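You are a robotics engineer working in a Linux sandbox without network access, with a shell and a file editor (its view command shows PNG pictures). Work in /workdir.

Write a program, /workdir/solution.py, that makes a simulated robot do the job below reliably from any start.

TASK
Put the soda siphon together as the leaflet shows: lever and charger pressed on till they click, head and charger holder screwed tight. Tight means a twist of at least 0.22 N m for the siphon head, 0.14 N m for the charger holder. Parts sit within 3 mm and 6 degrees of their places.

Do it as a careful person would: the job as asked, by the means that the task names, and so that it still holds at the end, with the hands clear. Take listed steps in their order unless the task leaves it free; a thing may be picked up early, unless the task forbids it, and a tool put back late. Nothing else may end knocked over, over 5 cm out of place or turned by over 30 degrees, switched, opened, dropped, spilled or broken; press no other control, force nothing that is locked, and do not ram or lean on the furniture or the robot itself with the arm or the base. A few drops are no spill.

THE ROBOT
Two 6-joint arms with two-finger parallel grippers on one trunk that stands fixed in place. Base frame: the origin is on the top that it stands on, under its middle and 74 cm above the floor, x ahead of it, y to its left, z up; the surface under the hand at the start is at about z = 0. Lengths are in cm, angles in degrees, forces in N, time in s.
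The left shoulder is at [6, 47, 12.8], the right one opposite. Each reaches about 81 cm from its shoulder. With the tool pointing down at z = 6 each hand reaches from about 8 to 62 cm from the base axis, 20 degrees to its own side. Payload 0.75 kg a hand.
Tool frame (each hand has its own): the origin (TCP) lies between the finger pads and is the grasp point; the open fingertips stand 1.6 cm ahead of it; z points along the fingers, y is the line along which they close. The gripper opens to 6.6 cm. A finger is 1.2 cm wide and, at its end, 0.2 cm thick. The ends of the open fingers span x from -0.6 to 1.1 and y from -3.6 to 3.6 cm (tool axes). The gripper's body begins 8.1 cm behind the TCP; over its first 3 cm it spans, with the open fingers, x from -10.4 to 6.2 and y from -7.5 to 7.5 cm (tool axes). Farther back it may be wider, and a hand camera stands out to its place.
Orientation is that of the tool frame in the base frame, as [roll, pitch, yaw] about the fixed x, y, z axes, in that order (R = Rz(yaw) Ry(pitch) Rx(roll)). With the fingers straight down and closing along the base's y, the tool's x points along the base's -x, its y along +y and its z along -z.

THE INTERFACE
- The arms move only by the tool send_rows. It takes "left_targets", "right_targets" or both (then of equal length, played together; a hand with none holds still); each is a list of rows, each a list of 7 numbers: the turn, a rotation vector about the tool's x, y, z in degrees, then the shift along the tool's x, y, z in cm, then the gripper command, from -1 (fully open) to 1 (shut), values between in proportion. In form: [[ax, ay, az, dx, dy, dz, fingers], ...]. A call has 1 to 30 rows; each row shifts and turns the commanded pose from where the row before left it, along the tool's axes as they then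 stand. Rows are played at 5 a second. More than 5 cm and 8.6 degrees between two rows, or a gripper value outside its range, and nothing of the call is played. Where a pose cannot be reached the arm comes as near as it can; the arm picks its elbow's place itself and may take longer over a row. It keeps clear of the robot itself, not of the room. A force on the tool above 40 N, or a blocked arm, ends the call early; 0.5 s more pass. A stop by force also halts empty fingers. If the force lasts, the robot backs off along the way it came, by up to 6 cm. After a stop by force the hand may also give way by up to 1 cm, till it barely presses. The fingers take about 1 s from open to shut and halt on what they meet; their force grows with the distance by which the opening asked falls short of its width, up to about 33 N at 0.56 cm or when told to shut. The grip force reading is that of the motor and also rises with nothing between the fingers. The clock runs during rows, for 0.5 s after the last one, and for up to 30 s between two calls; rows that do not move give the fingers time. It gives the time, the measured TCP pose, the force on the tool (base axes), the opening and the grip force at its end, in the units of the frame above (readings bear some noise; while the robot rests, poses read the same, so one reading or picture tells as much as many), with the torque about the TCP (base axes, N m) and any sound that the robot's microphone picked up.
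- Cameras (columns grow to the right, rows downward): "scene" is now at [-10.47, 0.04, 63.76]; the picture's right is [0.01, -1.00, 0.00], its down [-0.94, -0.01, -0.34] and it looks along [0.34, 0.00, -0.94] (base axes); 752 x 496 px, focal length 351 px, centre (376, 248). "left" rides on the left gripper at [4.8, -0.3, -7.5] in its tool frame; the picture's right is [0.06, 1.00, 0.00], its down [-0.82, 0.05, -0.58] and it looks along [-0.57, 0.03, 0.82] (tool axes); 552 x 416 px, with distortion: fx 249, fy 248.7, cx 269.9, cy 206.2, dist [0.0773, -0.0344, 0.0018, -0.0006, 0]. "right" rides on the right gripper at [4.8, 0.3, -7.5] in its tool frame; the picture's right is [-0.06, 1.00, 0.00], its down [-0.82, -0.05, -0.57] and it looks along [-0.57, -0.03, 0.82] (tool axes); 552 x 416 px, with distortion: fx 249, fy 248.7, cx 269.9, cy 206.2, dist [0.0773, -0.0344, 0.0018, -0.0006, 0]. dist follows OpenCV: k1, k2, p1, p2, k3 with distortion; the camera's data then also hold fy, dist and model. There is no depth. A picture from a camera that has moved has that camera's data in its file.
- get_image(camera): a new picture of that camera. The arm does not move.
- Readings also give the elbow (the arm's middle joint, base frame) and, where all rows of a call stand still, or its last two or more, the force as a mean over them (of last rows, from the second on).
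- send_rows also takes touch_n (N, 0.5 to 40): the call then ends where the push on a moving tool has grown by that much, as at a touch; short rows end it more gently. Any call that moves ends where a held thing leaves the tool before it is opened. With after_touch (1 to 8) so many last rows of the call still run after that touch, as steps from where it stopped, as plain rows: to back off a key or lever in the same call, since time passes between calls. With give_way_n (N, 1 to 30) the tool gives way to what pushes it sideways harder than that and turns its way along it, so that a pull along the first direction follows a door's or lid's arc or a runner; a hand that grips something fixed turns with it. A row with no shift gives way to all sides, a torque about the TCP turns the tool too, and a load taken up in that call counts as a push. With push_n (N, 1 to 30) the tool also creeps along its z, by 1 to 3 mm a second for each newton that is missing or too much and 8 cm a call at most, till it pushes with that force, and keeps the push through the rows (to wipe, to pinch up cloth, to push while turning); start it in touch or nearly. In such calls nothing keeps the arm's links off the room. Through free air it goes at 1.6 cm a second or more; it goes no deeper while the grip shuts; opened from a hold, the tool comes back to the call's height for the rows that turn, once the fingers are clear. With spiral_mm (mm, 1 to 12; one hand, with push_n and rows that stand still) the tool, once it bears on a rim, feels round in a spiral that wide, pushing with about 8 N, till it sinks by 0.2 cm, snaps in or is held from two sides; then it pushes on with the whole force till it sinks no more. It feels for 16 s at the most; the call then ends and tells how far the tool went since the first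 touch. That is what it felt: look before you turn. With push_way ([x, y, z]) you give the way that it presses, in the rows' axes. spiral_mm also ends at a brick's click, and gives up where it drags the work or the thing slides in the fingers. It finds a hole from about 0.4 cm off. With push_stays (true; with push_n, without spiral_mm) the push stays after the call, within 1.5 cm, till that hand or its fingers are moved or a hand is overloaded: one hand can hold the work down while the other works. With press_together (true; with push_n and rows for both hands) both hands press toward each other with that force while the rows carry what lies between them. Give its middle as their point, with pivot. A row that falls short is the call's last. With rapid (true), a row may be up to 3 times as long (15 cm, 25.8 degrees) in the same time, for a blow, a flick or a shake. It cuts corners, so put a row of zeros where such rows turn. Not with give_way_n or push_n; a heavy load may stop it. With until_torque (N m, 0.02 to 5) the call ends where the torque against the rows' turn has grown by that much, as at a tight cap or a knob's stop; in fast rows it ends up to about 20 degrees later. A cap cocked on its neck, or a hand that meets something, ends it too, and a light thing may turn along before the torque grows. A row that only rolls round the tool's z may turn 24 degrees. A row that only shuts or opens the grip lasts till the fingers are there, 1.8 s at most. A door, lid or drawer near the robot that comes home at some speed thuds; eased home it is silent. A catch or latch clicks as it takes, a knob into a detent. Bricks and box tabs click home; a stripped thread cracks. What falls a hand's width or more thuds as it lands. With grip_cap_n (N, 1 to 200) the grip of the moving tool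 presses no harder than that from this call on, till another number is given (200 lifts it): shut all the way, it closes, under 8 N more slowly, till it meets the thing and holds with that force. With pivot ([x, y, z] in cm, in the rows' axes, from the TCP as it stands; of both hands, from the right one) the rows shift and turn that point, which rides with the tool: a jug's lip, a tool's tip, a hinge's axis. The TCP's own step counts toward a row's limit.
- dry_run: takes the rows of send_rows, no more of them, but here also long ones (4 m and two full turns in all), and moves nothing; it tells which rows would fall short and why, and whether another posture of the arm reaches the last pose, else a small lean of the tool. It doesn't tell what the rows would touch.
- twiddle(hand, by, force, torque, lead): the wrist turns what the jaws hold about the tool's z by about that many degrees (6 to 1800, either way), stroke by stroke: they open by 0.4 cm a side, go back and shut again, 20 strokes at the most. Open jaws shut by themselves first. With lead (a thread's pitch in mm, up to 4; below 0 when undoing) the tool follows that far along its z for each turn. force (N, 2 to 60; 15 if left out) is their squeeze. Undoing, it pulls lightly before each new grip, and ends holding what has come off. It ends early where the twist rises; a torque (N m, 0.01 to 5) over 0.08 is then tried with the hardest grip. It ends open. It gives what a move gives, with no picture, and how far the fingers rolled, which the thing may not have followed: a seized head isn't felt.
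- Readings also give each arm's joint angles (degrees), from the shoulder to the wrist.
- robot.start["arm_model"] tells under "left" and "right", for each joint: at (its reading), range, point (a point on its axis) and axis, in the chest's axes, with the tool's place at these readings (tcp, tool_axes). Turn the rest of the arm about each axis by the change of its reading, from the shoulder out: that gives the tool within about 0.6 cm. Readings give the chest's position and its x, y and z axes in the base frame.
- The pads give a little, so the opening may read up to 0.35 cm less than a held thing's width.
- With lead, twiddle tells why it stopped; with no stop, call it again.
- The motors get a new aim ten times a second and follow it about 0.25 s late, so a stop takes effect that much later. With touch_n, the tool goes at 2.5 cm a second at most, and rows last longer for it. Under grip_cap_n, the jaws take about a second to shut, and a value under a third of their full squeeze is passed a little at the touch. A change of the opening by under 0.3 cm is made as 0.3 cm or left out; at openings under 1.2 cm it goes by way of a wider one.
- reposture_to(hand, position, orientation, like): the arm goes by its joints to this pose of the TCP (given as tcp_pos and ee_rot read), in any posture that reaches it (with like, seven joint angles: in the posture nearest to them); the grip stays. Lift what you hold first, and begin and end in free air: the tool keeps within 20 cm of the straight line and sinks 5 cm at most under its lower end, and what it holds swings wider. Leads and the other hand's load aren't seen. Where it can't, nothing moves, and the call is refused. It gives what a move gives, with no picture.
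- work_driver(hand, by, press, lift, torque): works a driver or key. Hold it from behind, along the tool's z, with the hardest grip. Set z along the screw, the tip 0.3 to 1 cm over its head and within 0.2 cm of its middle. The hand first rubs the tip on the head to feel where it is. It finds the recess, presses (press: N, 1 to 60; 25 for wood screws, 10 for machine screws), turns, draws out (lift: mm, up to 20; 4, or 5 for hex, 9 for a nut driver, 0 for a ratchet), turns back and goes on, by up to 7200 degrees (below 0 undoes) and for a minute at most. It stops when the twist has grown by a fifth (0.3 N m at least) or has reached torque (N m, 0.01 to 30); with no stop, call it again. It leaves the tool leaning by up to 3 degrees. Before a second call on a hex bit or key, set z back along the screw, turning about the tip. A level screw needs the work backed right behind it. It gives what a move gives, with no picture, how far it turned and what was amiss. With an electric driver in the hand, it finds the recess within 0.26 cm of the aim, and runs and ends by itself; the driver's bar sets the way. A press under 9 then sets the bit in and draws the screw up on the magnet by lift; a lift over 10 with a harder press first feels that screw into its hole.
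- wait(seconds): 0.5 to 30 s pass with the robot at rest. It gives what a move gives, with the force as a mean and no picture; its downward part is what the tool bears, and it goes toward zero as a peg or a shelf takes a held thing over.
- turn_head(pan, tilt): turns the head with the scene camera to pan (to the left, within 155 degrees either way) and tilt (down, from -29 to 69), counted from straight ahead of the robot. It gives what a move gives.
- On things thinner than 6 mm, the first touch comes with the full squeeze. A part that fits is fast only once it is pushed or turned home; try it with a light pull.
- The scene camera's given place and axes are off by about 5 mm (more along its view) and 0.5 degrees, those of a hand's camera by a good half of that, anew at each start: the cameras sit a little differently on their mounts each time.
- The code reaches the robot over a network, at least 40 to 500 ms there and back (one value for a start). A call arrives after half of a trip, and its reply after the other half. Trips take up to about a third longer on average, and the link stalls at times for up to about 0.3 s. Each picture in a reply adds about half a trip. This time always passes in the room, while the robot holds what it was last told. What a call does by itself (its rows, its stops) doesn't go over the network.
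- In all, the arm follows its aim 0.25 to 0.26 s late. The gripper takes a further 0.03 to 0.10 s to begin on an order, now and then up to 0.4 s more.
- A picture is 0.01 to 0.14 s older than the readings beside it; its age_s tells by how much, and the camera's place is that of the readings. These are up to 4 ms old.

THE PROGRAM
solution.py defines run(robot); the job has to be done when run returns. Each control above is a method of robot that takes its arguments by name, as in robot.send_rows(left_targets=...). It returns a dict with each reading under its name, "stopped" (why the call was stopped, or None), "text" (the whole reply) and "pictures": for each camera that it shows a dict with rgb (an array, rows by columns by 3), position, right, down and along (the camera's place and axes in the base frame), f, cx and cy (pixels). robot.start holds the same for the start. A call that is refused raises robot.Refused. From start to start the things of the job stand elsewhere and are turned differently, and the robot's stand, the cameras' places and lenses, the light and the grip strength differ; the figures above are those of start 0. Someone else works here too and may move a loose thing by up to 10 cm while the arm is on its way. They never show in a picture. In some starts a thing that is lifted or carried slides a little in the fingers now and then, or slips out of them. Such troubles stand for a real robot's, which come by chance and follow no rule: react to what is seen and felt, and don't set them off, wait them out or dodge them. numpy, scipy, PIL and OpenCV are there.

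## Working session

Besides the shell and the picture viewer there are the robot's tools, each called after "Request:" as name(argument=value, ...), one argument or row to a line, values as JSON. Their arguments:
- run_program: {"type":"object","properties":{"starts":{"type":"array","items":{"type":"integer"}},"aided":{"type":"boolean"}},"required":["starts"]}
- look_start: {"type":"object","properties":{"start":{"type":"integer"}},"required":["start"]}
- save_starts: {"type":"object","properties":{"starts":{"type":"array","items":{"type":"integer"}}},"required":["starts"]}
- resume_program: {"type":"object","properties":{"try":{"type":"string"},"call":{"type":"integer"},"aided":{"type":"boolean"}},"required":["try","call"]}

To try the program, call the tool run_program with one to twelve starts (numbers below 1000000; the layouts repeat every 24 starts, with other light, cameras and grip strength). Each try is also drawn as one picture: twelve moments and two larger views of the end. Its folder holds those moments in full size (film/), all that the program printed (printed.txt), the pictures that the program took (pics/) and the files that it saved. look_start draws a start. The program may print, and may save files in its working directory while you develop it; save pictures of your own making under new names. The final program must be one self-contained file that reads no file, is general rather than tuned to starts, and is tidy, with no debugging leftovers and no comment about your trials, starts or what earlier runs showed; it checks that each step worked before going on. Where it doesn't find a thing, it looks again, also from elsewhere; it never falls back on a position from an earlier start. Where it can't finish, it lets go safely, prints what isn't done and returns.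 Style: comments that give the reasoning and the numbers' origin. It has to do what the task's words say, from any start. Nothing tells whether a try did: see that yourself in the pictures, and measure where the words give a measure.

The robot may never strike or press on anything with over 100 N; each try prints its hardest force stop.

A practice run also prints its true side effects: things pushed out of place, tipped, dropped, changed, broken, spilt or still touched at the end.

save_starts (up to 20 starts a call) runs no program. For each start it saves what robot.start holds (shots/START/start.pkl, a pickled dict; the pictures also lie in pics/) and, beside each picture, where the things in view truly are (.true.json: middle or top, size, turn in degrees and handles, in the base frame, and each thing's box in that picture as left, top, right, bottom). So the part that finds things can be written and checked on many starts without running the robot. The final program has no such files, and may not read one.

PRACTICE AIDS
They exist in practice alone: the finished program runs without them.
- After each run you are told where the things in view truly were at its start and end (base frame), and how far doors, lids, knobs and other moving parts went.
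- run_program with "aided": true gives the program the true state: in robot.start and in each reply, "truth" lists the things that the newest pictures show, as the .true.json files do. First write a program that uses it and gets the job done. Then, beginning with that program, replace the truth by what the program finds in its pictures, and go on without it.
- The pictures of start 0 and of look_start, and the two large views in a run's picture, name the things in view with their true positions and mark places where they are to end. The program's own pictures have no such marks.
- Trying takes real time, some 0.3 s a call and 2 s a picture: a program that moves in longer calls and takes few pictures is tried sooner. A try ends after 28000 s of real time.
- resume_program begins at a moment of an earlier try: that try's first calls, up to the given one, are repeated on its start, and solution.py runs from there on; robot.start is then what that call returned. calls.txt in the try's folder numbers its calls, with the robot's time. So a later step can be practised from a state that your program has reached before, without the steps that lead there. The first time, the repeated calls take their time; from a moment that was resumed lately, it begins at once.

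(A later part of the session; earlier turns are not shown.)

```bash
cd /workdir; cat src/k_hand.py
```

```text
# ---------------------------------------------------------------- taking and putting

# A way to take a part: its cost, the arm, the grip, the part's pose in the tool's frame, and the joint angles before it.
Plan = namedtuple("Plan", "cost arm grip load start")
LIFT = 2.5    # how high over the table a part is brought to a spot
RELAY = 9.0   # the cost of setting a part down on the way and taking it anew; a plain transfer costs about 2 in all


class Handler(Cell):
    def around(self, name, things):
        """All but this thing and what rides on it."""
        return without(things, name, *self.fitted * (name == "bottle"))

    def picks(self, name, things, arms, aside=False):
        """The ways to take the part, cheapest first: to put it on, or just to set it aside. Each new attempt at a step
        shuffles them more."""
        spare, found = SPARE.get(name, []) * aside, []
        for rank, grip in enumerate([GRIPS[name]] + spare):
            tools, awkward = grasps(name, things[name], grip, (0, -15, 15) if spare else (0,), self.attempts)
            loads = inv(tools) @ things[name]
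            for arm in arms:
                starts, costs = postures(arm, from_behind(tools, halts(name)[0]), self.around(name, things),
                                         opening=grip.width + SLACK, load=None, near=["table"])
                costs += awkward + bool(rank) if aside else liking(name, loads)
                costs += 0.5 * self.attempts * arm.random.random(len(costs))
                found += [Plan(costs[k], arm, grip, loads[k], starts[k]) for k in np.nonzero(costs < np.inf)[0]]
        return sorted(found, key=lambda pick: pick.cost)

    def places(self, arm, name, grip, load, target, things):
        """Joint angles and costs for bringing the part, held like this, straight down onto each of the target's goals."""
        goals, rise = target
        return postures(arm, from_above(goals @ inv(load), rise, 0.7), self.around(name, things), 0.2,
                        opening=grip.width + 0.8, load=(name, load), near=ORDER[:ORDER.index(name)])

    def plan(self, name, picks, target, things, known=None):
        """The cheapest of the picks, counting what it costs to put the part on the target with it; known keeps such
        costs for the next call."""
        best, known = Plan(np.inf, None, None, None, None), {} if known is None else known
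        for pick in picks:
            if pick.cost + 0.5 < best.cost:
                load = squared(name, pick.grip, pick.load)
                key = pick.arm.hand, pick.grip.point, *load[:3, :3].round(1).ravel()
                if key not in known:
                    known[key] = self.places(pick.arm, name, pick.grip, load, target, things)[1].min()
                if pick.cost + known[key] < best.cost:
                    best = pick._replace(cost=pick.cost + known[key])
        return best

    def take(self, name, plan):
        grip, arm, views = plan.grip, plan.arm, []
        note("take", name, plan.cost, arm.hand, plan.start, plan.load[:3, 2], grip.point)
        arm.opening = grip.width + SLACK
        arm.travel(plan.start, self.things)
        for back in halts(name)[1:]:
            views.append(self.look(arm))
            for some in (views[-1:], views)[:len(views)]:   # first the new view alone: the part may just have been moved
                self.confirm(name, some)
            arm.slide(self.things[name] @ inv(plan.load) @ pose(-back * Z), free=True)
        if name == "holder":
            other, _, odds = end_for_end(self.things[name], views, self.things)
            note("end for end", odds)
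            if odds > 0.5:
                self.things[name] = other
                raise Setback("the holder lies the other way round")
        if not arm.reaches(self.things[name] @ inv(plan.load), 0.35):
            raise Setback(f"the fingers met something on their way round the {name}")
        load = squared(name, grip, inv(arm.tool) @ self.things[name])
        arm.grip(0, grip_cap_n=grip.force)
        note("grip", name, arm.width, arm.reply[arm.hand + "_grasp_force"])
        if not holds(arm, grip.width):
            self.missing[name] = self.things[name]
            raise Setback(f"the fingers missed the {name}")
        arm.load, arm.grasp, arm.glimpses, self.things = (name, load), grip, [load], self.around(name, self.things)
        if name == "bottle":
            arm.slide(pose(LIFT * Z) @ arm.tool)
        else:
            self.get_clear(arm, Z, 2)
            self.in_hand(arm)   # over the bare table its edges show best
        return arm

    def in_hand(self, arm):
        """A new view, from which is measured how the part sits in the fingers. All views since it was taken are fitted
        together, as each has another background, but count as one, as all have the same outlook. It may also have slid
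        or swung between the pads; that is believed if a wide search in the new view fits clearly better."""
        name, view = arm.load[0], self.look(arm)
        shape, frame = SHAPES[name], view.tool @ pose((PAD_X, 0, TIP - arm.grasp.depth))
        before, *views = arm.glimpses
        views = [imagined(old, view.tool) for old in views[-3:]] + [copy.copy(view)]
        T, share = fit(shape, view.tool @ before, views, (0.15, 0.07, 0.12, 0.7, 1.3, 0.7), (), frame, 1 / len(views))
        stayed, slid = (fit(shape, T, [view], spread_, frame=frame) for spread_ in ([0.01] * 6, (0.5, 0.05, 0.5, 1, 12, 1)))
        note("in hand", name, share, stayed[1], slid[1], gap(inv(frame) @ view.tool @ arm.load[1], inv(frame) @ T), gap(inv(frame) @ T, inv(frame) @ slid[0]))
        if slid[1] > max(stayed[1] + 0.15, 0.5):
            (T, share), before, views = slid, inv(view.tool) @ slid[0], views[-1:]
        show(view, name, T)
        arm.glimpses = [before] + views
        if share > SURE:
            arm.load = name, inv(view.tool) @ T
        view.held = [(shape, view.tool @ arm.load[1])]
        return view

    def release(self, arm, T, spare):
        """Open the fingers by spare, leaving the part at pose T, and draw back."""
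        name, arm.load = arm.load[0], None
        self.update(name, T)
        arm.push(0 * Z, hold=0)
        arm.grip(arm.grasp.width + spare, grip_cap_n=200)
        self.get_clear(arm, -arm.tool[:3, 2], 5)

    def lane(self, start, end):
        """Points of the bottle's shortest way over the bare table from one spot to another, or None if there is none."""
        spots = np.r_[[start * (1, 1, 0), end * (1, 1, 0)], self.free_spots("bottle", 1)[0]]
        apart = norm(spots[:, None] - spots, axis=2) + 0.01
        before, way = dijkstra(apart * (apart < 2.8), indices=1, return_predecessors=True)[1], [0]
        while way[-1] > 1 or len(way) == 1:
            way.append(before[way[-1]])
        if way[-1] == 1:
            far = np.r_[0, np.cumsum(apart[way[:-1], way[1:]])]
            return np.transpose([np.interp(far[-1] * eased(int(far[-1] / 1.3) + 4), far, axis) for axis in spots[way].T])

    def carry(self, arm, target):
        """Bring the held part over the best of the target's goals, and tell which that is. The bottle is tall and heavy,
        so it goes low over the table and round the other things wherever it can."""
        (name, load), goals = arm.load, target[0]
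        starts, costs = self.places(arm, name, arm.grasp, load, target, self.things)
        order = np.argsort(costs + 0.03 * norm((starts - arm.q) * PACE, axis=1))[:np.isfinite(costs).sum()]
        if not len(order):
            raise Setback(f"the {name} cannot be put there the way it is held")
        now = arm.tool @ load
        for k in order[:12 * (name == "bottle")]:
            way, step = self.lane(now[:3, 3], goals[k, :3, 3]), gap(now, pose(LIFT * Z) @ goals[k])
            if way is not None:
                t = eased(len(way))[:, None]
                q = arm.joints(pose(way + (now[2, 3] + t * step[2]) * Z, rot(t * step[3:]) @ now[:3, :3]) @ inv(load))
                smooth = in_range(q).all() and abs(np.diff(np.r_[[arm.q], q], axis=0)).max() < 25
                if smooth and arm.clearance(q, self.things, near=["table"]).min() > 0.6:
                    note("lane", len(q))
                    arm.follow(q, free=True)
                    return goals[k]
        arm.travel(starts[order[0]], self.things)
        return goals[order[0]]

    def on_spots(self, name, poses):
        """These poses on the table as a target; a round part that lies may also be rolled over."""
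        poses = poses.reshape(-1, 4, 4)
        return spins(poses, 180 if name in ROUND and not pivots(name, poses[0]) else 360).reshape(-1, 4, 4), LIFT

    def put(self, arm, target):
        """Set the held part down."""
        name, goal = arm.load[0], self.carry(arm, target)
        if name != "bottle":
            self.in_hand(arm)
        if arm.approach(pose(-0.1 * Z) @ goal @ inv(arm.load[1]), -Z, 1.8, force=2) > 1.7:   # it may have slid down
            raise Setback(f"the {name} does not come down to the table")
        self.release(arm, goal, 1.6)
        self.confirm(name, [self.look(arm)])
        self.park(arm)

    def set_down(self, arm):
        """Free the hand. The part goes onto a free spot close by, the dip tube into its block. If it is held too askew
        for that, it is laid down some other way, at worst just as it hangs."""
        name, load = arm.load
        spots, room = self.free_spots(name)
        spots = best_apart(spots, np.minimum(room, 5) - 0.2 * norm(spots - arm.tool[:3, 3], axis=1), 10, 4)
        rests = RESTS[name] + [as_it_lies(name, arm.tool @ load)]
        targets = [self.on_spots(name, spins(pose(spots), 30) @ rest) for rest in rests]
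        if name == "dip tube" and "block" in self.things:
            targets[0] = spins(self.things["block"] @ rests[0]), 4.5
        self.put(arm, next((target for target in targets
                            if self.places(arm, name, arm.grasp, load, target, self.things)[1].min() < np.inf), targets[0]))

    def relay(self, name, arms, direct):
        """Set the part down where one of these arms can take it better, if that costs less than direct; tell whether it
        did."""
        spots, room = self.free_spots(name)
        middle = 12 * X + 0.3 * np.mean([shoulder(arm.hand) for arm in arms], 0) * Y
        spots = best_apart(spots, np.minimum(room, 5) - 0.15 * norm(spots - middle, axis=1), 20, 4.5)
        rests = [RESTS[name][0]] * (name != "dip tube") + [as_it_lies(name, self.things[name])] * fallen(name, self.things[name])
        poses = [group for rest in rests for turned in spins(pose(spots), 30) @ rest
                 for group in ([turned] if pivots(name, rest) else turned[:, None])]
        seat, known, onward, best = on_seat(name, self.things), {}, [], None
        for T in poses:
            things = {**self.things, name: T[0]}
            onward.append(self.plan(name, self.picks(name, things, arms), seat, things, known).cost + RELAY - 4)
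        picks = self.picks(name, self.things, self.free_arms(), aside=True)
        for k in np.argsort(onward)[:60]:
            if picks and onward[k] + picks[0].cost + 0.5 < direct:
                target = self.on_spots(name, poses[k])
                plan = self.plan(name, picks[:150], target, self.things)
                if onward[k] + plan.cost < direct:
                    direct, best = onward[k] + plan.cost, (plan, target)
        if best:
            note("relay", name, direct, best[1][0][0, :3, 3])
            self.put(self.take(name, best[0]), best[1])
        return bool(best)
```

```bash
cd /workdir; cat src/m_fasten.py src/n_job.py
```

```text
# ---------------------------------------------------------------- making the parts fast

# How each part is met from straight above: the fingertips' height over its seat, the opening, and the turns of the hand
# that are allowed (on the head the fingers have to miss socket and spout). Last, the twist (N m, as read) to which it is
# screwed. The reading includes about 0.1 of the wrist's friction, so both end at about twice what is asked.
Top = namedtuple("Top", "height opening azimuths twist")
TOPS = {
    "head": Top(1.7, 5.3, np.array([135, -45]), 0.56),
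    "lever": Top(1.64, 0, np.arange(0, 360, 15), None),
    "charger": Top(4.3, 3.4, np.arange(0, 360, 15), None),
    "holder": Top(4.6, 4.2, np.arange(0, 360, 15), 0.36),
}
BITE = 0.2   # N m; a thread that runs free reads up to 0.14
ROLL = np.eye(6)[5]


class Fastener(Placer):
    def tops(self, name):
        """The tool's poses on the part from straight above. For screwing, the wrist's axis is the part's."""
        top, seat = TOPS[name], self.things[name] if name == "head" else seat_of(name, self.things)
        return seat @ pose(top.height * Z, aimed(top.azimuths, 0)) @ pose((0 if top.twist else -PAD_X, 0, -TIP))

    def reach_down(self, arm, name, margin=2.0):
        """Bring the hand down onto the part and, unless it is shut, take hold. Tell how far it can turn clockwise."""
        top, tools, loose = TOPS[name], self.tops(name), self.around("bottle", self.things)
        starts, costs = postures(arm, from_above(tools, 4), loose, opening=top.opening)
        turns, room = np.arange(0.0, 345, 5), np.zeros(len(tools))
        for k in np.nonzero(costs < np.inf)[0] if top.twist else ():
            q = arm.joints(tools[k], np.sign(starts[k, 4])) - SIDE[arm.hand] * turns[:, None] * ROLL
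            room[k] = 5 * np.argmin(in_range(q) & (arm.clearance(q, loose, opening=top.opening) > 0.5)) - 5
        # For a press, the camera should look across the line from the head's axis to the socket, to see both.
        k = (costs + (-room if top.twist else abs(np.cos(np.radians(top.azimuths))))).argmin()
        note("reach down", name, arm.hand, costs[k], room[k], starts[k])
        if costs[k] == np.inf:
            self.let_go()
            raise Setback(f"the {name} cannot be reached from above")
        arm.opening = top.opening
        arm.travel(starts[k], self.things, margin=margin)
        self.confirm("bottle", [self.look(arm)], 0.3)
        short = arm.approach(self.tops(name)[k], -Z, 0.9)
        note("short", short, arm.tool[:3, 3], self.things["head"][:3, 3])
        if short > 0.6:
            self.missing["bottle"] = self.things["bottle"]
            raise Setback(f"the fingers met something on their way to the {name}")
        if top.opening:
            arm.grip(0, grip_cap_n=200)
            note("grip", name, arm.width, arm.reply[arm.hand + "_grasp_force"])
            if not holds(arm, GRIPS[name].width):
                self.lose(name)
                raise Setback(f"the fingers do not find the {name} on its seat")
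        return room[k]

    def leave(self, arm, name):
        """Ease off, open, and rise."""
        arm.push(0 * Z, rows=4, hold=0)
        arm.grip(TOPS[name].opening)
        arm.slide(pose(4 * Z) @ arm.tool)

    def stroke(self, arm, name, room, twists):
        """Turn the held part clockwise by up to room: briskly while it runs free, in small steps once it bites. twists
        collects the readings. Pads that slip roll off the part in the end, so a dozen steps under load end the stroke."""
        way, start, loaded = -SIDE[arm.hand], arm.q[5], 0
        arm.push(-3 * Z, hold=0)
        while (rest := room - way * (arm.aim[5] - start)) > 1.5 and loaded < 12 and twists[-1] < TOPS[name].twist:
            if max(twists[-6:]) > BITE:
                arm.play([arm.aim + 1.5 * way * ROLL])
            else:   # the head's twist grows by 0.07 N m a degree, and a stop comes 0.25 s late: 4 degrees a row at most
                count = int(min(rest, 108) / 4) + 1
                arm.play(arm.aim + np.outer(np.arange(1, count + 1) / count, min(rest, 108) * way * ROLL), until_torque=0.15)
            twists.append(max(arm.reply[arm.hand + "_torque"][2], 1.01 * BITE if arm.reply["stopped"] else 0))
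            loaded += twists[-1] > BITE
            note("   twist", arm.q[5], twists[-1], arm.other.reply[arm.other.hand + "_torque"][2], arm.tool[:3, 3], arm.width)

    def screw(self, name):
        arm, twists, goal = self.steady(), [0.0], TOPS[name].twist
        for count in range(14):   # the head takes about seven strokes, the holder four
            room = self.reach_down(arm, name, 0.5 if count else 2)
            start = arm.tool
            self.stroke(arm, name, room, twists)
            self.things[name] = self.things[name] @ turn(gap(start, arm.tool)[5] * Z)
            # A weak grip may slip short of the goal. Three quarters of it are still more than is asked.
            if twists[-1] >= goal or sum(np.greater(twists, BITE)) > 30 and sorted(twists)[-3] > 0.75 * goal:
                self.fast.add(name)
            self.leave(arm, name)
            if name in self.fast:
                return self.park(arm)
        raise Setback(f"the {name} does not come tight")

    def listen(self):
        """A snap tells that the newest push fit has gone home, a pop that one has come off again."""
        for sound in self.sounds * ("head" in self.fast):
            if sound == "snap":
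                self.fast.add("charger" if "lever" in self.fast else "lever")
            else:
                self.fast.discard("charger" if "charger" in self.fast and "holder" not in self.fitted else "lever")
            for name in self.fast.intersection(self.fitted, ("lever", "charger")):
                self.things[name] = seat_of(name, self.things)
        self.sounds.clear()

    def press(self, name):
        """Press straight down, harder and harder, until it snaps. The lever is pressed with the shut fingertips: fingers
        that open from it would pull it off again."""
        arm = self.steady()
        self.reach_down(arm, name)
        start = arm.tool[2, 3]
        for force in range(6, 48, 2 + self.attempts):
            arm.push(-force * Z)
            note("   push", force, arm.bearing(-Z), arm.reply[arm.hand + "_force"], arm.tool[:3, 3], self.sounds)
            self.listen()
            if name in self.fast:
                break
            if arm.tool[2, 3] < start - 1.3:
                self.lose(name)
                raise Setback(f"the {name} is not on its seat")
        arm.push(-2 * Z, rows=5)
        self.leave(arm, name)
        self.listen()
        if name not in self.fast:
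            raise Setback(f"the {name} has not clicked")
        self.park(arm)


# ---------------------------------------------------------------- the job

ATTEMPTS = 7   # at one step


class Job(Fastener):
    def steps_left(self):
        self.listen()
        for name in STEPS:
            if name not in self.fitted:
                yield self.place, name
            if name in TOPS and name not in self.fast:
                yield self.screw if TOPS[name].twist else self.press, name

    def recover(self, keep):
        """Get clear after a setback. A part that is still in the fingers may be kept for the next attempt."""
        for arm in self.arms:
            if arm is self.steadying:
                continue
            if arm.load:
                arm.grip(0)
                if not holds(arm, arm.grasp.width):
                    self.missing[arm.load[0]], arm.load = arm.tool @ arm.load[1], None
            if arm.clearance(arm.q[None], self.things)[0] < 1.4:
                if arm.load:
                    self.get_clear(arm, Z, 2)
                else:
                    arm.push(0 * Z, rows=4, hold=0)
                    arm.grip(arm.width + SLACK if arm.opening < arm.width - 0.3 else arm.opening, grip_cap_n=200)
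                    self.get_clear(arm, -arm.tool[:3, 2], 5)
            if arm.load and (not keep or arm.load[0] == "bottle"):
                self.set_down(arm)
            # Where a tall thing has gone is not known, so the way is over the top of it.
            self.park(arm, floor=TALLEST * any(name in self.missing for name in ("bottle", "block", "dip tube")))

    def assemble(self):
        """Always do the first step that is still open; what has failed is thus tried again."""
        trouble, fewest = False, np.inf
        while True:
            left = len(list(self.steps_left()))
            self.attempts, fewest = (self.attempts + 1) * (left >= fewest), min(left, fewest)
            if self.attempts >= ATTEMPTS:
                return
            try:
                if trouble:
                    self.recover(keep=self.attempts % 2 == 1)
                trouble = False
                if not left:
                    self.let_go()
                self.review()
                steps = list(self.steps_left())
                if not steps:
                    return self.let_go()
                save(self, f"{left}_{self.attempts}")
                note("STEP", steps[0][0].__name__, steps[0][1], self.arms[0].reply["time"])
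                steps[0][0](steps[0][1])
            except (Setback, self.robot.Refused) as setback:
                print("Setback:", setback)
                note("SETBACK", setback)
                trouble = True

    def finish(self):
        """Leave the hands empty and clear, and tell what is not done."""
        for action in (lambda: self.recover(keep=False), self.let_go):
            try:
                action()
            except Exception as trouble:
                print("Setback:", trouble)
        left = [f"{action.__name__} the {name}" for action, name in self.steps_left()]
        print("Not done: " + ", ".join(left) if left else "The siphon is put together.")


def run(robot):
    job = Job(robot)
    try:
        job.survey()
        job.assemble()
    except Exception as trouble:   # whatever it is, the hands still have to be freed
        print("Giving up:", repr(trouble))
        note(traceback.format_exc())
    job.finish()
```

```bash
cd /workdir; cat src/l_place.py
```

```text
# ---------------------------------------------------------------- putting the parts on

MOVE = 4.0   # what moving the bottle costs, over and above its grasp; three times that if it must go over other things


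def likeliest(misses):
    """Where the opening most likely is, given where a part has landed on the rim instead. All is along the camera's
    view, which is the less certain, and across it; the unit is the part's play in its seat."""
    spots = np.mgrid[-5:5.1:0.25, -3:3.1:0.25].reshape(2, -1).T
    odds = np.exp(-((spots / (2, 1.3)) ** 2).sum(1))
    for miss in misses:
        odds *= 1 - 0.85 * np.exp(-(norm(spots - miss, axis=1) / 1.2) ** 4)
    return spots[odds.argmax()]


def flank(view, foot):
    """The step sideways from this point to the middle of the bottle's teal flank, or None if that is not in view."""
    side, across = unit(np.cross(Z, foot - view.eye)), np.linspace(-5.5, 5.5, 111)
    points = foot + across[:, None, None] * side + np.linspace(2, 10, 17)[:, None] * Z
    teal = np.percentile(view.amount("teal", view.project(points)), 75, axis=1)   # past fingers and lettering
    band = across[(teal > 0.5) & (abs(across - across[np.convolve(teal, np.ones(55), "same").argmax()]) < 3.7)]
    note("flank", len(band), band[[0, -1]] if len(band) else None)
    if 42 < len(band) < 72:   # where the band is narrower than the bottle, gloss has taken an edge: it tells less then
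        middle, doubt = (band[0] + band[-1]) / 2, max(6.1 - np.ptp(band), 0) / 4
        return side * (middle - np.clip(middle, -doubt, doubt))


class Placer(Handler):
    def station(self, things):
        """The cheapest way to work on the bottle where it stands: one hand round its flank, camera underneath, the other
        turning freely above the head and above wherever the socket may end. Its load is the bottle's foot."""
        foot = pose(things["bottle"][:3, 3] * (1, 1, 0))
        loose = without(things, "bottle", *list(STEPS)[:4], *self.fitted)
        azimuth, tilt, high = np.mgrid[0:360:10, 70:91:10, 6.5:10.1:1].reshape(3, -1)
        tools = pose(high[:, None] * Z, aimed(azimuth, tilt)) @ pose(-0.6 * Z)
        tops = foot @ pose(np.array([(0, 0, 17.5), *ring(SOCKET, 24)])[:, None], aimed(np.arange(0, 360, 30), 0))
        plans = []
        for arm in self.free_arms():
            turning = postures(arm.other, from_above(tops.reshape(-1, 4, 4), 4), loose, opening=5.3, load=None)[1]
            starts, costs = postures(arm, from_behind(foot @ tools, 6), {**loose, "work": foot}, opening=OPEN)
            costs += 0.5 * self.attempts * arm.random.random(len(costs))
            k = costs.argmin()   # the wrist's stop always takes one of the twelve turns
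            cost = costs[k] + np.minimum(np.sort(turning.reshape(5, -1))[:, :-1], 60).mean()
            plans.append(Plan(cost, arm, None, inv(tools[k]), starts[k]))
        return min(plans, key=lambda plan: plan.cost)

    def steady(self):
        """Have one hand hold the bottle still, and give the other."""
        if not self.steadying:
            plan = self.station(self.things)
            if plan.cost == np.inf:
                raise Setback("no hand can hold the bottle where it stands")
            arm, foot = plan.arm, self.things["bottle"][:3, 3] * (1, 1, 0)
            note("steady", plan.cost, arm.hand, plan.start)
            arm.opening = OPEN
            arm.travel(plan.start, self.things)
            for back in (3.5, 1):   # the open fingers pass the bottle by only 3 mm
                step = flank(self.look(arm), foot)
                if step is None or norm(step) > 1.2:
                    self.missing["bottle"] = self.things["bottle"]
                    raise Setback("the bottle is not where it was")
                foot = foot + step
                arm.slide(pose(foot) @ inv(plan.load) @ pose(-back * Z), pace=0.7, free=back > 3)
            if arm.reaches(pose(foot) @ inv(plan.load), 0.9, step=0.35):
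                arm.grip(0, grip_cap_n=200)
            note("held", arm.width, arm.reply[arm.hand + "_grasp_force"])
            if not holds(arm, 6.1):
                self.missing["bottle"] = self.things["bottle"]
                raise Setback("the fingers are not round the bottle")
            self.steadying = arm
        return self.steadying.other

    def putters(self, name, things):
        """The arms that may put the part on. The charger wedges in its socket, so the bottle is held for it."""
        return [self.station(things).arm.other] if name == "charger" and not self.steadying else self.free_arms()

    def plan_for(self, name, things):
        return self.plan(name, self.picks(name, things, self.putters(name, things)), on_seat(name, things), things)

    def outlook(self, spot):
        """What the steps to come would cost with the bottle at this spot: those before the head, and the rest."""
        things, costs = {**self.things, "bottle": pose(spot)}, np.zeros(2)
        for k, name in enumerate(STEPS):
            if name not in self.fitted:
                cost = self.plan_for(name, things).cost
                if cost > RELAY and name != "dip tube" and self.picks(name, things, self.arms, aside=True):
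                    cost = RELAY   # only the dip tube cannot be stood anywhere else
                costs[int(k > 2)] += min(cost, 50)
            things[name] = seat_of(name, things)
            if name == "head":
                costs[1] += 2 * min(self.station(things).cost, 50)
        return costs

    def arrange(self):
        """Stand the bottle where the steps to come are easiest. That is about 41 cm from the shoulder of the arm that
        screws: near enough for its tool to point straight down, and still in the other arm's reach."""
        free, room = self.free_spots("bottle")
        spots = [self.things["bottle"][:3, 3] * (1, 1, 0)]
        for hand in SIDE:
            near, far = (norm((free - shoulder(side))[:, :2], axis=1) for side in (hand, OTHER[hand]))
            spots += best_apart(free, np.minimum(room, 6) - 0.4 * abs(near - 41) - 0.5 * np.maximum(far - 60, 0), 7, 4.5)
        early, late = np.transpose([self.outlook(spot) for spot in spots])
        note("outlook", *[f"\n      {spot[:2]} {a:.1f} {b:.1f}" for spot, a, b in zip(spots, early, late)])
        # The bottle can be moved once more before the head goes on.
        costs = early + (late if "gasket" in self.fitted else np.minimum(late, late.min() + 2 * MOVE))
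        costs[1:] += [MOVE * (1 + 2 * (self.lane(spots[0], spot) is None)) for spot in spots[1:]]
        least, best, picks = costs[0], None, self.picks("bottle", self.things, self.arms, aside=True)
        for k in np.argsort(costs):
            if costs[k] < least:
                target = self.on_spots("bottle", spins(pose(spots[k])))
                plan = self.plan("bottle", picks, target, self.things)
                if costs[k] + plan.cost < least:
                    least, best = costs[k] + plan.cost, (plan, target)
        if best:
            note("move bottle", least, best[1][0][0, :3, 3])
            self.put(self.take("bottle", best[0]), best[1])
        self.arranged = True

    def vantages(self, arm, view, parts):
        """Two ways, one to each side, from here to where the camera sees much of these parts: across, then up or down.
        From right above them, the fingers and what they hold are in the way."""
        side = unit(arm.tool[:3, 1] * (1, 1, 0))
        shifts = np.mgrid[-7.5:7.6:2.5, -5:5.1:2.5, -5:2.6:2.5].reshape(3, -1).T
        steps = shifts @ np.array([np.cross(side, Z), side, Z])
        ways = pose(steps[:, None] * np.array([(1, 1, 0), (1, 1, 0.5), (1, 1, 1)])) @ arm.tool
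        q, merit = arm.joints(ways), np.zeros(len(ways))
        for k in np.nonzero(in_range(q).all(1) & (abs(q - arm.q).max((1, 2)) < 45) & (shifts[:, 1] != 0))[0]:
            if arm.clearance(q[k], self.things).min() > 1:
                merit[k] = sum(imagined(view, ways[k, 2]).outline(
                    SHAPES[part], self.things[part], list(without(self.things, part).items()))[3].sum() for part in parts)
        merit /= 1 + norm(shifts, axis=1) / 8
        best = [(merit * (sign * shifts[:, 1] > 0)).argmax() for sign in (1, -1)]
        note("vantages", shifts[best].tolist(), merit[best])
        return [ways[k, ::2] for k in dict.fromkeys(best) if merit[k] > 0]

    def line_up(self, arm, name):
        """Bring the held part over its seat and measure both in the same pictures, so that the arm's errors cancel.
        Gives the part's pose when it is home."""
        goal, base = self.carry(arm, on_seat(name, self.things)), STEPS[name].base
        turned, views, back = inv(seat_of(name, self.things)) @ goal, [self.in_hand(arm)], arm.tool
        for across, end in self.vantages(arm, views[0], {self.mark("bottle"), base}):
            arm.slide(back, across, end, free=True)
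            views.append(self.in_hand(arm))
            back = across
        arm.slide(back)
        self.confirm("bottle", views, 0.25)
        goal = seat_of(name, self.things) @ turned
        if name == "holder":   # the charger may lean a little in its socket, and it is its top that has to be met
            T, share = fit(SHAPES[base], self.things[base], views, (0.05, 0.05, 0.05, 1.5, 1.5, 0.01),
                           list(without(self.things, base).items()))
            note("charger top", share, gap(self.things[base], T))
            goal = pose((share > SURE) * (apply(T, 6 * Z) - apply(self.things[base], 6 * Z)) * (1, 1, 0)) @ goal
        return goal

    def wedge(self, arm):
        """Push the charger into its socket far enough to stand, and tell whether it went. It sinks by 0.15 to 0.4 cm for
        10 N there, and not at all on the rim."""
        heights = []
        for force in (3, 6, 9, 12):
            arm.push(-force * Z)
            heights.append(arm.tool[2, 3])
            note("   wedge", force, arm.bearing(-Z), arm.tool[:3, 3], rotvec((arm.tool @ arm.load[1])[:3, :3] @ spin(Z, -heading((arm.tool @ arm.load[1])[:3, 0]))), self.sounds)
            if heights[0] - heights[-1] > 0.3:
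                break
        return heights[0] - heights[-1] > 0.1

    def insert(self, arm, name, goal):
        """Lower the held part until it rests over its seat. Where it lands on the rim, feel for the opening."""
        step, side, misses = STEPS[name], unit(arm.tool[:3, 1] * (1, 1, 0)), []
        axes, long = np.array([np.cross(side, Z), side]), step.entry > 3
        inside = step.entry - 1.2 if long else step.rest

        def offset():
            return (arm.tool @ arm.load[1] - goal)[:3, 3]

        def lower(start, end, shift):
            rim = apply(arm.load[1], max(step.entry - start, 0) * Z)   # the part's point that passes the rim
            arm.approach(pose(end * Z + shift) @ goal @ inv(arm.load[1]), -Z, start - end, point=rim)
            note("lowered", name, axes @ shift, offset()[2], axes @ offset(), gap(goal, arm.tool @ arm.load[1])[3:])

        def peck(shift):
            arm.slide(pose((step.entry + 1.5) * Z + shift) @ goal @ inv(arm.load[1]))
            if misses and long:
                self.in_hand(arm)   # a long part swings in the fingers when its end is pushed aside
            lower(step.entry + 0.5, inside, shift)

        def entered():
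            limit = max(step.most, inside + 0.3)
            if name == "charger" and self.wedge(arm):
                return True
            if offset()[2] < limit:
                self.in_hand(arm)   # the rim may have pushed it up in the fingers instead
            return offset()[2] < limit

        if name == "lever":
            # It goes on by only 0.7 cm, and a picture tells little along the line of sight. Set on the stem's top, well
            # off the middle, it shows how far out that is.
            peck(0.35 * side)
            sight = goal[:3, 3] - arm.camera(arm.q)[:3, 3]
            goal = pose(sight / sight[2] * np.clip(offset()[2] - step.entry, -0.4, 0.4)) @ goal
        for _ in range(16 if name == "lever" else 8):
            shift = step.play * likeliest(misses) @ axes
            peck(shift)
            if entered():
                break
            misses.append(axes @ (arm.unbent @ arm.load[1] - goal)[:3, 3] / step.play)
        else:
            raise Setback(f"the {name} does not go in")
        if long:
            lower(step.rest + 0.6, step.rest, 0.5 * shift * (name != "dip tube"))
            if offset()[2] > step.most + (name == "neck tube"):   # that one is light and smooth: it drops the last bit
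                raise Setback(f"the {name} sticks on its way down")

    def place(self, name):
        """Put the part on loosely, with whichever hand does it best."""
        arm = next((arm for arm in self.arms if arm.load), None)
        if not arm:
            if not self.arranged and "head" not in self.fitted:
                self.arrange()
            plan = self.plan_for(name, self.things)
            if self.steadying and plan.cost > 6:
                self.let_go()
                plan = self.plan_for(name, self.things)
            if plan.cost > RELAY and self.relay(name, self.putters(name, self.things), plan.cost):
                return
            if not plan.arm:
                self.arranged = False
                raise Setback(f"no grasp brings the {name} to the bottle")
            arm = self.take(name, plan)
        if name == "charger" and not self.steadying:
            self.park(arm)
            self.steady()
        goal = self.line_up(arm, name)
        self.insert(arm, name, goal)
        self.release(arm, arm.tool @ arm.load[1], 0.9)
        if not self.seated(name, self.things[name], [self.look(arm)]):
            self.missing[name] = self.things[name]
            raise Setback(f"the {name} is not seen on its seat")
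        self.arranged &= name != "gasket"
        self.park(arm)
```

```bash
cd /workdir; cat src/e_arm.py
```

```text
# ---------------------------------------------------------------- arms

PACE = np.array([0.2, 0.2, 0.15, 0.13, 0.13, 0.13])   # about how many rows a degree of each joint takes
COMPLIANCE = np.array([0.44, 0.43, 0.26, 0.6, 0.6, 4.0])   # degrees that a command leads for 1 N m read, as measured
LOADED = 0.62   # beyond its friction, a joint needs only this share of that lead

# What makes an arm's true pose differ from its reading, and the spread of each: zero of the six joints, shift and turn
# of the camera about the fingertips, give of the joints under the arm's weight, shift and tilt of the shoulder.
ZERO, MOUNT, GIVE, FOOT = (slice(k, k + 6) for k in range(0, 24, 6))
SPREAD = np.r_[1, 0.5, 0.5, 3, 2, 3, [0.03] * 3, [0.3] * 3, 0.01, 0.05, 0.1, 0.4, 0.4, 0.01, [0.2] * 3, 0.4, 0.4, 0.01]


class Setback(Exception):
    """A step did not go as planned, and may be tried again."""


def eased(count):
    t = np.arange(1, count + 1) / count
    return t - 0.6 * np.sin(2 * np.pi * t) / (2 * np.pi)


def between(a, b, t):
    """Joint angles on the way from a to b. Where the wrist stretches, its two rolls share an axis and the arm
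    could not tell them apart, so they stand still there."""
    fine = np.linspace(0, 1, 60)
    free = np.cumsum(abs(a[4] + fine * (b[4] - a[4])) > 12) + 1e-6 * fine
    roll = np.interp(t, fine, (free - free[0]) / (free[-1] - free[0]))
    return a + np.stack([t, t, t, roll, t, roll], -1) * (b - a)


def in_range(q):
    """Clear of the joints' limits, of the stretched elbow and of the stretched wrist."""
    inside = (q > LOW + (5, 5, 26, 8, 4, 6)) & (q < HIGH - (5, 4, 8, 8, 6, 6))
    return inside.all(-1) & (abs(q[..., 4]) > 18)


def shortened(way, more, reach):
    """The shortest free way through the corners of this one, the middles of its legs, and more postures. A corner costs
    two rows, and legs are checked only as needed."""
    middles = np.array([between(a, b, 0.5) for a, b in zip(way, way[1:])])
    nodes, last = list(np.r_[way, middles[in_range(middles)], more]), len(way) - 1
    cost, good = norm((np.array(nodes)[:, None] - nodes) * PACE, axis=2) + 2, {(k, k + 1) for k in range(last)}
    while True:
        before, way = dijkstra(cost.T, indices=last, return_predecessors=True)[1], [0]
        while way[-1] != last:
            way.append(before[way[-1]])
        for i, j in zip(way, way[1:]):
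            if (i, j) not in good and reach(nodes[i], nodes[j]) is not nodes[j]:
                cost[i, j] = 0
                break
            good.add((i, j))
        else:
            return np.array(nodes)[way]


class Arm:
    """Joint angles are always as read; poses are always true, as far as the calibration knows."""

    def __init__(self, robot, hand, sounds):
        self.robot, self.hand, self.sounds, self.other = robot, hand, sounds, None
        self.errors = np.zeros(24)
        self.opening = OPEN
        self.load = self.grasp = None   # the held part's name and its pose in the tool's frame, and by which grip it is held
        self.read(robot.start)
        # The camera's pose in the tool's frame: first as it is given, later as the fingertips in its pictures show it.
        self.mount = inv(forward(self.q, hand)) @ given_pose(robot.start["pictures"][hand])
        self.glimpses = []             # the views of that part since it last moved in the fingers, and its pose then
        self.snags = np.zeros((0, 6))  # postures that the arm was held up on its way to
        self.unbent = None             # the tool's last pose in a creep at which it bore next to no load
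        self.resume()
        self.random = np.random.default_rng(0)

    # ---- where it is

    def read(self, reply):
        axes = Rotation.from_euler("xyz", reply[self.hand + "_ee_rot"], degrees=True).as_matrix()
        self.q = refine(np.delete(reply[self.hand + "_joint angles"], 2),
                        pose(reply[self.hand + "_tcp_pos"], axes), self.hand)
        self.reply, self.width = reply, reply[self.hand + "_gripper_width"]

    def foot(self):
        place = pose(shoulder(self.hand))
        return nudge(place, self.errors[FOOT]) @ inv(place)

    def links(self, q):
        q = q + self.errors[ZERO]
        return self.foot() @ chain(q + self.errors[GIVE] * gravity(q, self.hand), self.hand)

    def camera(self, q):
        return self.links(q)[..., 6, :, :] @ nudge(TIPS, self.errors[MOUNT]) @ inv(TIPS) @ self.mount

    @property
    def tool(self):
        return self.links(self.q)[6]

    def joints(self, T, bend=None):
        q = backward(inv(self.foot()) @ T, self.hand, np.sign(self.q[4]) if bend is None else bend)
        return q - self.errors[GIVE] * gravity(q, self.hand) - self.errors[ZERO]

    def spheres(self, q=None):
        """The arm without its fingers, as balls in the base frame."""
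        links = self.links(self.q if q is None else q)
        return np.concatenate([np.c_[apply(links[k], b[:, :3]), b[:, 3]]
                               for k, b in ((6, HAND), (2, FOREARM), (1, UPPER_ARM))])

    def finger_spheres(self):
        local = finger_balls(self.width)
        return np.c_[apply(self.tool, local[:, :3]), local[:, 3]][local[:, 3] > 0.3]

    def clearance(self, q, things, opening=None, load=(), near=(), floor=0.0):
        """Room around the arm at joint angles q (n, 6). The load, which is the held part unless given, is meant to
        come close to the things named in near; it and the fingers may do so with the table if that is named."""
        links = self.links(q)
        fingers = finger_balls(max(self.width, self.opening) if opening is None else opening)
        rigid = np.r_[fingers, HAND]
        centres, as_read = (np.concatenate([apply(T[:, k], b[:, :3]) for k, b in ((6, rigid), (2, FOREARM), (1, UPPER_ARM))], 1)
                            for T in (links, chain(q, self.hand)))
        radii = np.r_[rigid[:, 3], FOREARM[:, 3], UPPER_ARM[:, 3]]
        a, b, c = len(fingers), len(rigid), len(rigid) + len(FOREARM)
        low = 2.0 * ("table" in near)
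        others = np.r_[self.other.spheres(), self.other.finger_spheres()]

        def apart(p, r, p2, r2):
            square = (p ** 2).sum(-1)[..., None] + (p2 ** 2).sum(-1)[..., None, :] - 2 * p @ np.swapaxes(p2, -1, -2)
            return (np.sqrt(np.maximum(square, 0)) - r2).min(-1) - r

        room = [distance([s for thing in things.items() for s in placed(*thing)], centres) - radii,
                centres[:, :c, 2] - floor + low * (np.arange(c) < a) - radii[:c],
                np.minimum(distance(STAND[:3], centres[:, :c]), distance(SHELL, as_read[:, :c]) + 0.6) - radii[:c],
                apart(centres, radii, others[:, :3], others[:, 3]),
                apart(centres[:, :b], radii[:b], centres[:, c:], radii[c:]) + 0.5,
                apart(centres[:, a:b - 3], radii[a:b - 3], centres[:, b:c], radii[b:c]) + 2.5]
        load = self.load if load == () else load
        if load:
            points = apply(links[:, 6] @ load[1], HULL[load[0]])
            solids = STAND + [s for thing in things.items() if thing[0] not in near for s in placed(*thing)]
            room += [distance(solids, points) - 0.1, points[..., 2] - floor + low,
                     apart(points, 0, others[:, :3], others[:, 3]), apart(points, 0, centres[:, c:], radii[c:])]
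            if load[0] == "bottle":   # it is carried upright: a lean of 25 degrees counts as touching
                room.append(50 * ((links[:, 6] @ load[1])[:, 2, 2:3] - 0.906))
        return np.concatenate(room, 1).min(1)

    # ---- how it moves

    def lag(self, q, slack=0):
        """How far each joint's command must lie beyond q: by its sag under the arm's weight, and by the share slack
        (-1 to 1) of its friction's dead band. Both were measured by moving the joints to and fro."""
        load = gravity(q, self.hand)
        sag = (0, -0.2, 0.1, 0, -0.05, 0) - load * (0, 0.177, 0.11, 0.8, 0.43, 0)
        return sag + slack * ((0.12, 0.47, 0.4, 0.08, 0.19, 0.17) + abs(load) * (0, 0.098, 0, 0, 0, 0))

    def effort(self):
        """The torque that each joint's motor works against, friction and all. The force is given for the wrist."""
        axes, links = lever_arms(self.q, self.hand)
        force = self.reply.get(self.hand + "_mean force", self.reply[self.hand + "_force"])
        return np.cross(axes, links[4, :3, 3] - links[:6, :3, 3]) @ force / 100 + axes @ self.reply[self.hand + "_torque"]

    def strain(self):
        """That effort as a lead of the command, and the most that friction alone accounts for."""
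        return (0, 0.3, 0, 0, 0, 0) - COMPLIANCE * self.effort(), self.lag(self.q, 1) - self.lag(self.q)

    def felt_aim(self):
        """The arm does not tell its command, but the motors' effort shows how far off that lies."""
        lead, band = self.strain()
        return self.q + self.lag(self.q) + LOADED * lead + (1 - LOADED) * np.clip(lead, -1.3 * band, 1.3 * band)

    def resume(self):
        """Take the command from the present reading alone; readings counts those that it is known from."""
        self.aim, self.readings = self.felt_aim(), 1

    def bearing(self, way):
        """With how many N the tool pushes along way at least: what shoulder or elbow do beyond their friction."""
        levers, (lead, band) = way @ np.degrees(jacobian(self.q, self.hand)[:3]) / 100, self.strain()
        return ((lead * np.sign(levers) - band) / COMPLIANCE / np.maximum(abs(levers), 0.2))[1:3].max()

    def rows(self, aims, longest=(8.5, 4.9)):
        out = []
        for a, b in zip([self.aim] + list(aims), aims):
            for count in range(1, 30):
                T = forward(np.linspace(a, b, count + 1), self.hand)
                steps = inv(T[:-1]) @ T[1:]
                rows = np.c_[rotvec(steps[:, :3, :3]), steps[:, :3, 3], [max(1 - 2 * self.opening / OPEN, -1)] * count]
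                if norm(rows[:, :3], axis=1).max() < longest[0] and norm(rows[:, 3:6], axis=1).max() < longest[1]:
                    break
            out += rows.tolist()
        return out

    def play(self, aims, hold=2, free=False, **options):
        """Send the arm through these commands, and give it hold rows to come to rest. In free air (free), the
        running mean that tells where its command lies gets one more value. A stop begins that mean anew, and so does a
        stall, which shows as a command more than 1.3 cm off the felt one (otherwise they agree within 1 cm)."""
        rows = self.rows(list(aims) + [aims[-1]] * hold)
        self.aim = aims[-1]
        for k in range(0, len(rows), 30):
            reply = self.robot.send_rows(**{self.hand + "_targets": rows[k:k + 30]}, **options)
            self.read(reply)
            self.other.read(reply)
            self.sounds += re.findall("snap|pop", reply.get("heard") or "")
            if reply["stopped"]:
                self.resume()
                if "torque" not in reply["stopped"]:
                    raise Setback(f"the {self.hand} arm was stopped: {reply['stopped']}")
                return
        if hold and norm(gap(*forward(np.array([self.aim, self.felt_aim()]), self.hand))[:3]) > 1.3:
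            note("STALL", self.q)
            self.resume()
        elif free:
            self.readings = min(self.readings + 1, 5)
            self.aim = self.aim + (self.felt_aim() - self.aim) / self.readings

    def follow(self, path, **options):
        """Move through these joint angles, a row each, with the commands led by the joints' lag."""
        aims, last, sag = [], self.q, self.lag(self.q)
        slack = np.clip((self.aim - last - sag) / (self.lag(last, 1) - sag), -1, 1)
        for q in path:
            slack, last = np.clip(slack + (q - last) / 0.15, -1, 1), q
            aims.append(q + self.lag(q, slack))
        self.play(aims, **options)

    def pushing(self, force):
        """The command at which the tool pushes with this force (N, base axes) where it now is."""
        lead = LOADED * COMPLIANCE * (force @ np.degrees(jacobian(self.q, self.hand)[:3])) / 100
        return self.q + lead + self.lag(self.q, np.clip(lead / 0.2, -1, 1))

    def push(self, force, rows=1, **options):
        self.play(np.linspace(self.aim, self.pushing(force), rows + 1)[1:], **options)

    def slide(self, *poses, pace=1.2, **options):
        """On straight lines through these poses, by about pace (cm) a row."""
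        path = [self.q]
        for a, b in zip((self.tool,) + poses, poses):
            step = gap(a, b)
            t = eased(int(max(norm(step[:3]) / pace, norm(step[3:]) / 5)) + 1)[:, None]
            path += list(self.joints(pose(a[:3, 3] + t * step[:3], rot(t * step[3:]) @ a[:3, :3])))
        if not ((path > LOW) & (path < HIGH)).all() or abs(np.diff(path, axis=0)).max() > 25:
            raise Setback(f"the {self.hand} arm cannot reach along that line")
        self.follow(path[1:], **options)

    def creep(self, T, way, point=(0, 0, 0), step=0.25, force=4.0):
        """Go on along way, in which the arm has just moved, until this point of the tool is where it is at pose T, or
        something holds it back with this force; tell how far is left. The command's turn is coarse (some 0.4 degrees), so
        only its place is changed, by small steps, each of which also takes back what the last one strayed."""
        point, behind, self.unbent = np.array(point, float), 0.0, self.tool
        miss = apply(T, point) - apply(self.tool, point)
        while miss @ way > 0.07 and behind < np.interp(self.bearing(way) - force, (-0.01, 0, 3, 8, 9), (2, 0.3, 0.05, 0.05, 0)):
            ahead = min(miss @ way, step)
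            shift = ahead * way + np.clip(0.8 * (miss - (miss @ way) * way), -0.2, 0.2)
            # The base joint moves the tool sideways alone, so its dead band has to be crossed on purpose.
            swing = jacobian(self.q, self.hand)[:3, 0]
            turn_ = shift @ swing / (swing @ swing)
            if abs(turn_) > 0.04:
                shift += swing * np.clip(0.1 * np.sign(turn_) - (self.aim - self.q)[0], *sorted((0, 0.2 * np.sign(turn_))))
            self.play([backward(pose(shift) @ forward(self.aim, self.hand), self.hand, np.sign(self.aim[4]))])
            before, miss = miss, apply(T, point) - apply(self.tool, point)
            behind = max(0.0, behind + max(ahead, 0.15) - (before - miss) @ way - 0.08)
            if self.bearing(way) < 4:
                self.unbent = self.tool
            note("   creep", miss, behind, gap(self.tool, T)[3:], self.bearing(way))
        if behind >= 2:
            self.resume()   # held up with nothing felt: the controller has not taken those steps
        return miss @ way

    def reaches(self, T, within, **options):
        """Creep along the fingers to the pose T, and tell whether it came this close; if not, T is shunned from now on."""
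        arrived = self.creep(T, self.tool[:3, 2], **options) < within
        if self.bearing(self.tool[:3, 2]) > 4:   # fingers that bear on the table would jam as they shut
            self.push(0 * Z)
        self.snags = self.snags if arrived else np.r_[self.snags, [self.joints(T)]]
        return arrived

    def approach(self, T, way, last=0.5, **options):
        """Along way to the pose T: quickly, then the last stretch (cm) with care."""
        self.slide(pose(-last * way) @ T, pace=0.8)
        return self.creep(T, way, **options)

    def route(self, goal, things, margin=2.0, **options):
        """Corners of a free way to the goal. From each end a tree of free legs grows toward postures above or behind that
        end, then toward ever wilder random ones, until the two meet."""
        ends = np.array([self.q, goal])
        least = self.clearance(ends, things, **options)

        def reach(a, b):
            """b, if the way there is free; else a posture a little short of what is in the way."""
            q = between(a, b, np.linspace(0, 1, int(2.5 * norm((b - a) * PACE)) + 3))
            # Near its two ends the way may be as tight as the ends themselves.
            allowed = (least - 0.15 + 0.5 * np.maximum(norm((q[:, None] - ends) * PACE, axis=2) - 0.5, 0)).min(1)
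            free = self.clearance(q, things, **options) > np.minimum(allowed, margin)
            return b if free.all() else q[int(0.75 * free.argmin())]

        def grow(tree, target):
            way = tree[norm(([way[-1] for way in tree] - target) * PACE, axis=1).argmin()]
            q = reach(way[-1], target)
            if q is target or in_range(q) and abs(q - way[-1]).max() > 2:
                tree.append(way + [q])
            return tree[-1][-1] is q

        if reach(self.q, goal) is goal:
            return ends
        up, back = np.array([(4, 0), (0, 5), (5, 5), (10, 0), (12, 5), (18, 0), (20, 8)]).T[:, :, None]
        near = np.stack([self.joints(pose(up * Z) @ self.links(q)[6] @ pose(-back * Z), np.sign(q[4])) for q in ends], 1)
        near, trees = near.reshape(-1, 6), ([[self.q]], [[goal]])
        for k in range(3000):
            own, other = trees[k % 2], trees[1 - k % 2]
            wide = np.array([25, 25, 30, 30, 35, 50]) * min(0.5 + k / 100, 1.6) * self.random.random()
            target = near[k] if k < len(near) else own[self.random.integers(len(own))][-1] + wide * self.random.normal(size=6)
            if in_range(target) and grow(own, target) and grow(other, own[-1][-1]) and other[-1][-1] is own[-1][-1]:
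                return shortened(np.array(trees[0][-1] + trees[1][-1][-2::-1]), near[in_range(near)], reach)
        raise Setback(f"the {self.hand} arm finds no free way")

    def travel(self, goal, things, **options):
        corners, path = self.route(goal, things, **options), []
        for a, b in zip(corners, corners[1:]):
            T = forward(between(a, b, np.linspace(0, 1, 21)), self.hand)
            steps = inv(T[:-1]) @ T[1:]
            count = 20 * max(norm(steps[:, :3, 3], axis=1).max() / 2.8, norm(rotvec(steps[:, :3, :3]), axis=1).max() / 5.3)
            path += [*between(a, b, eased(int(count) + 2)), b]
        self.follow(path, free=True)

    def grip(self, opening, **options):
        self.opening = opening
        self.play([self.aim], hold=3, **options)
```

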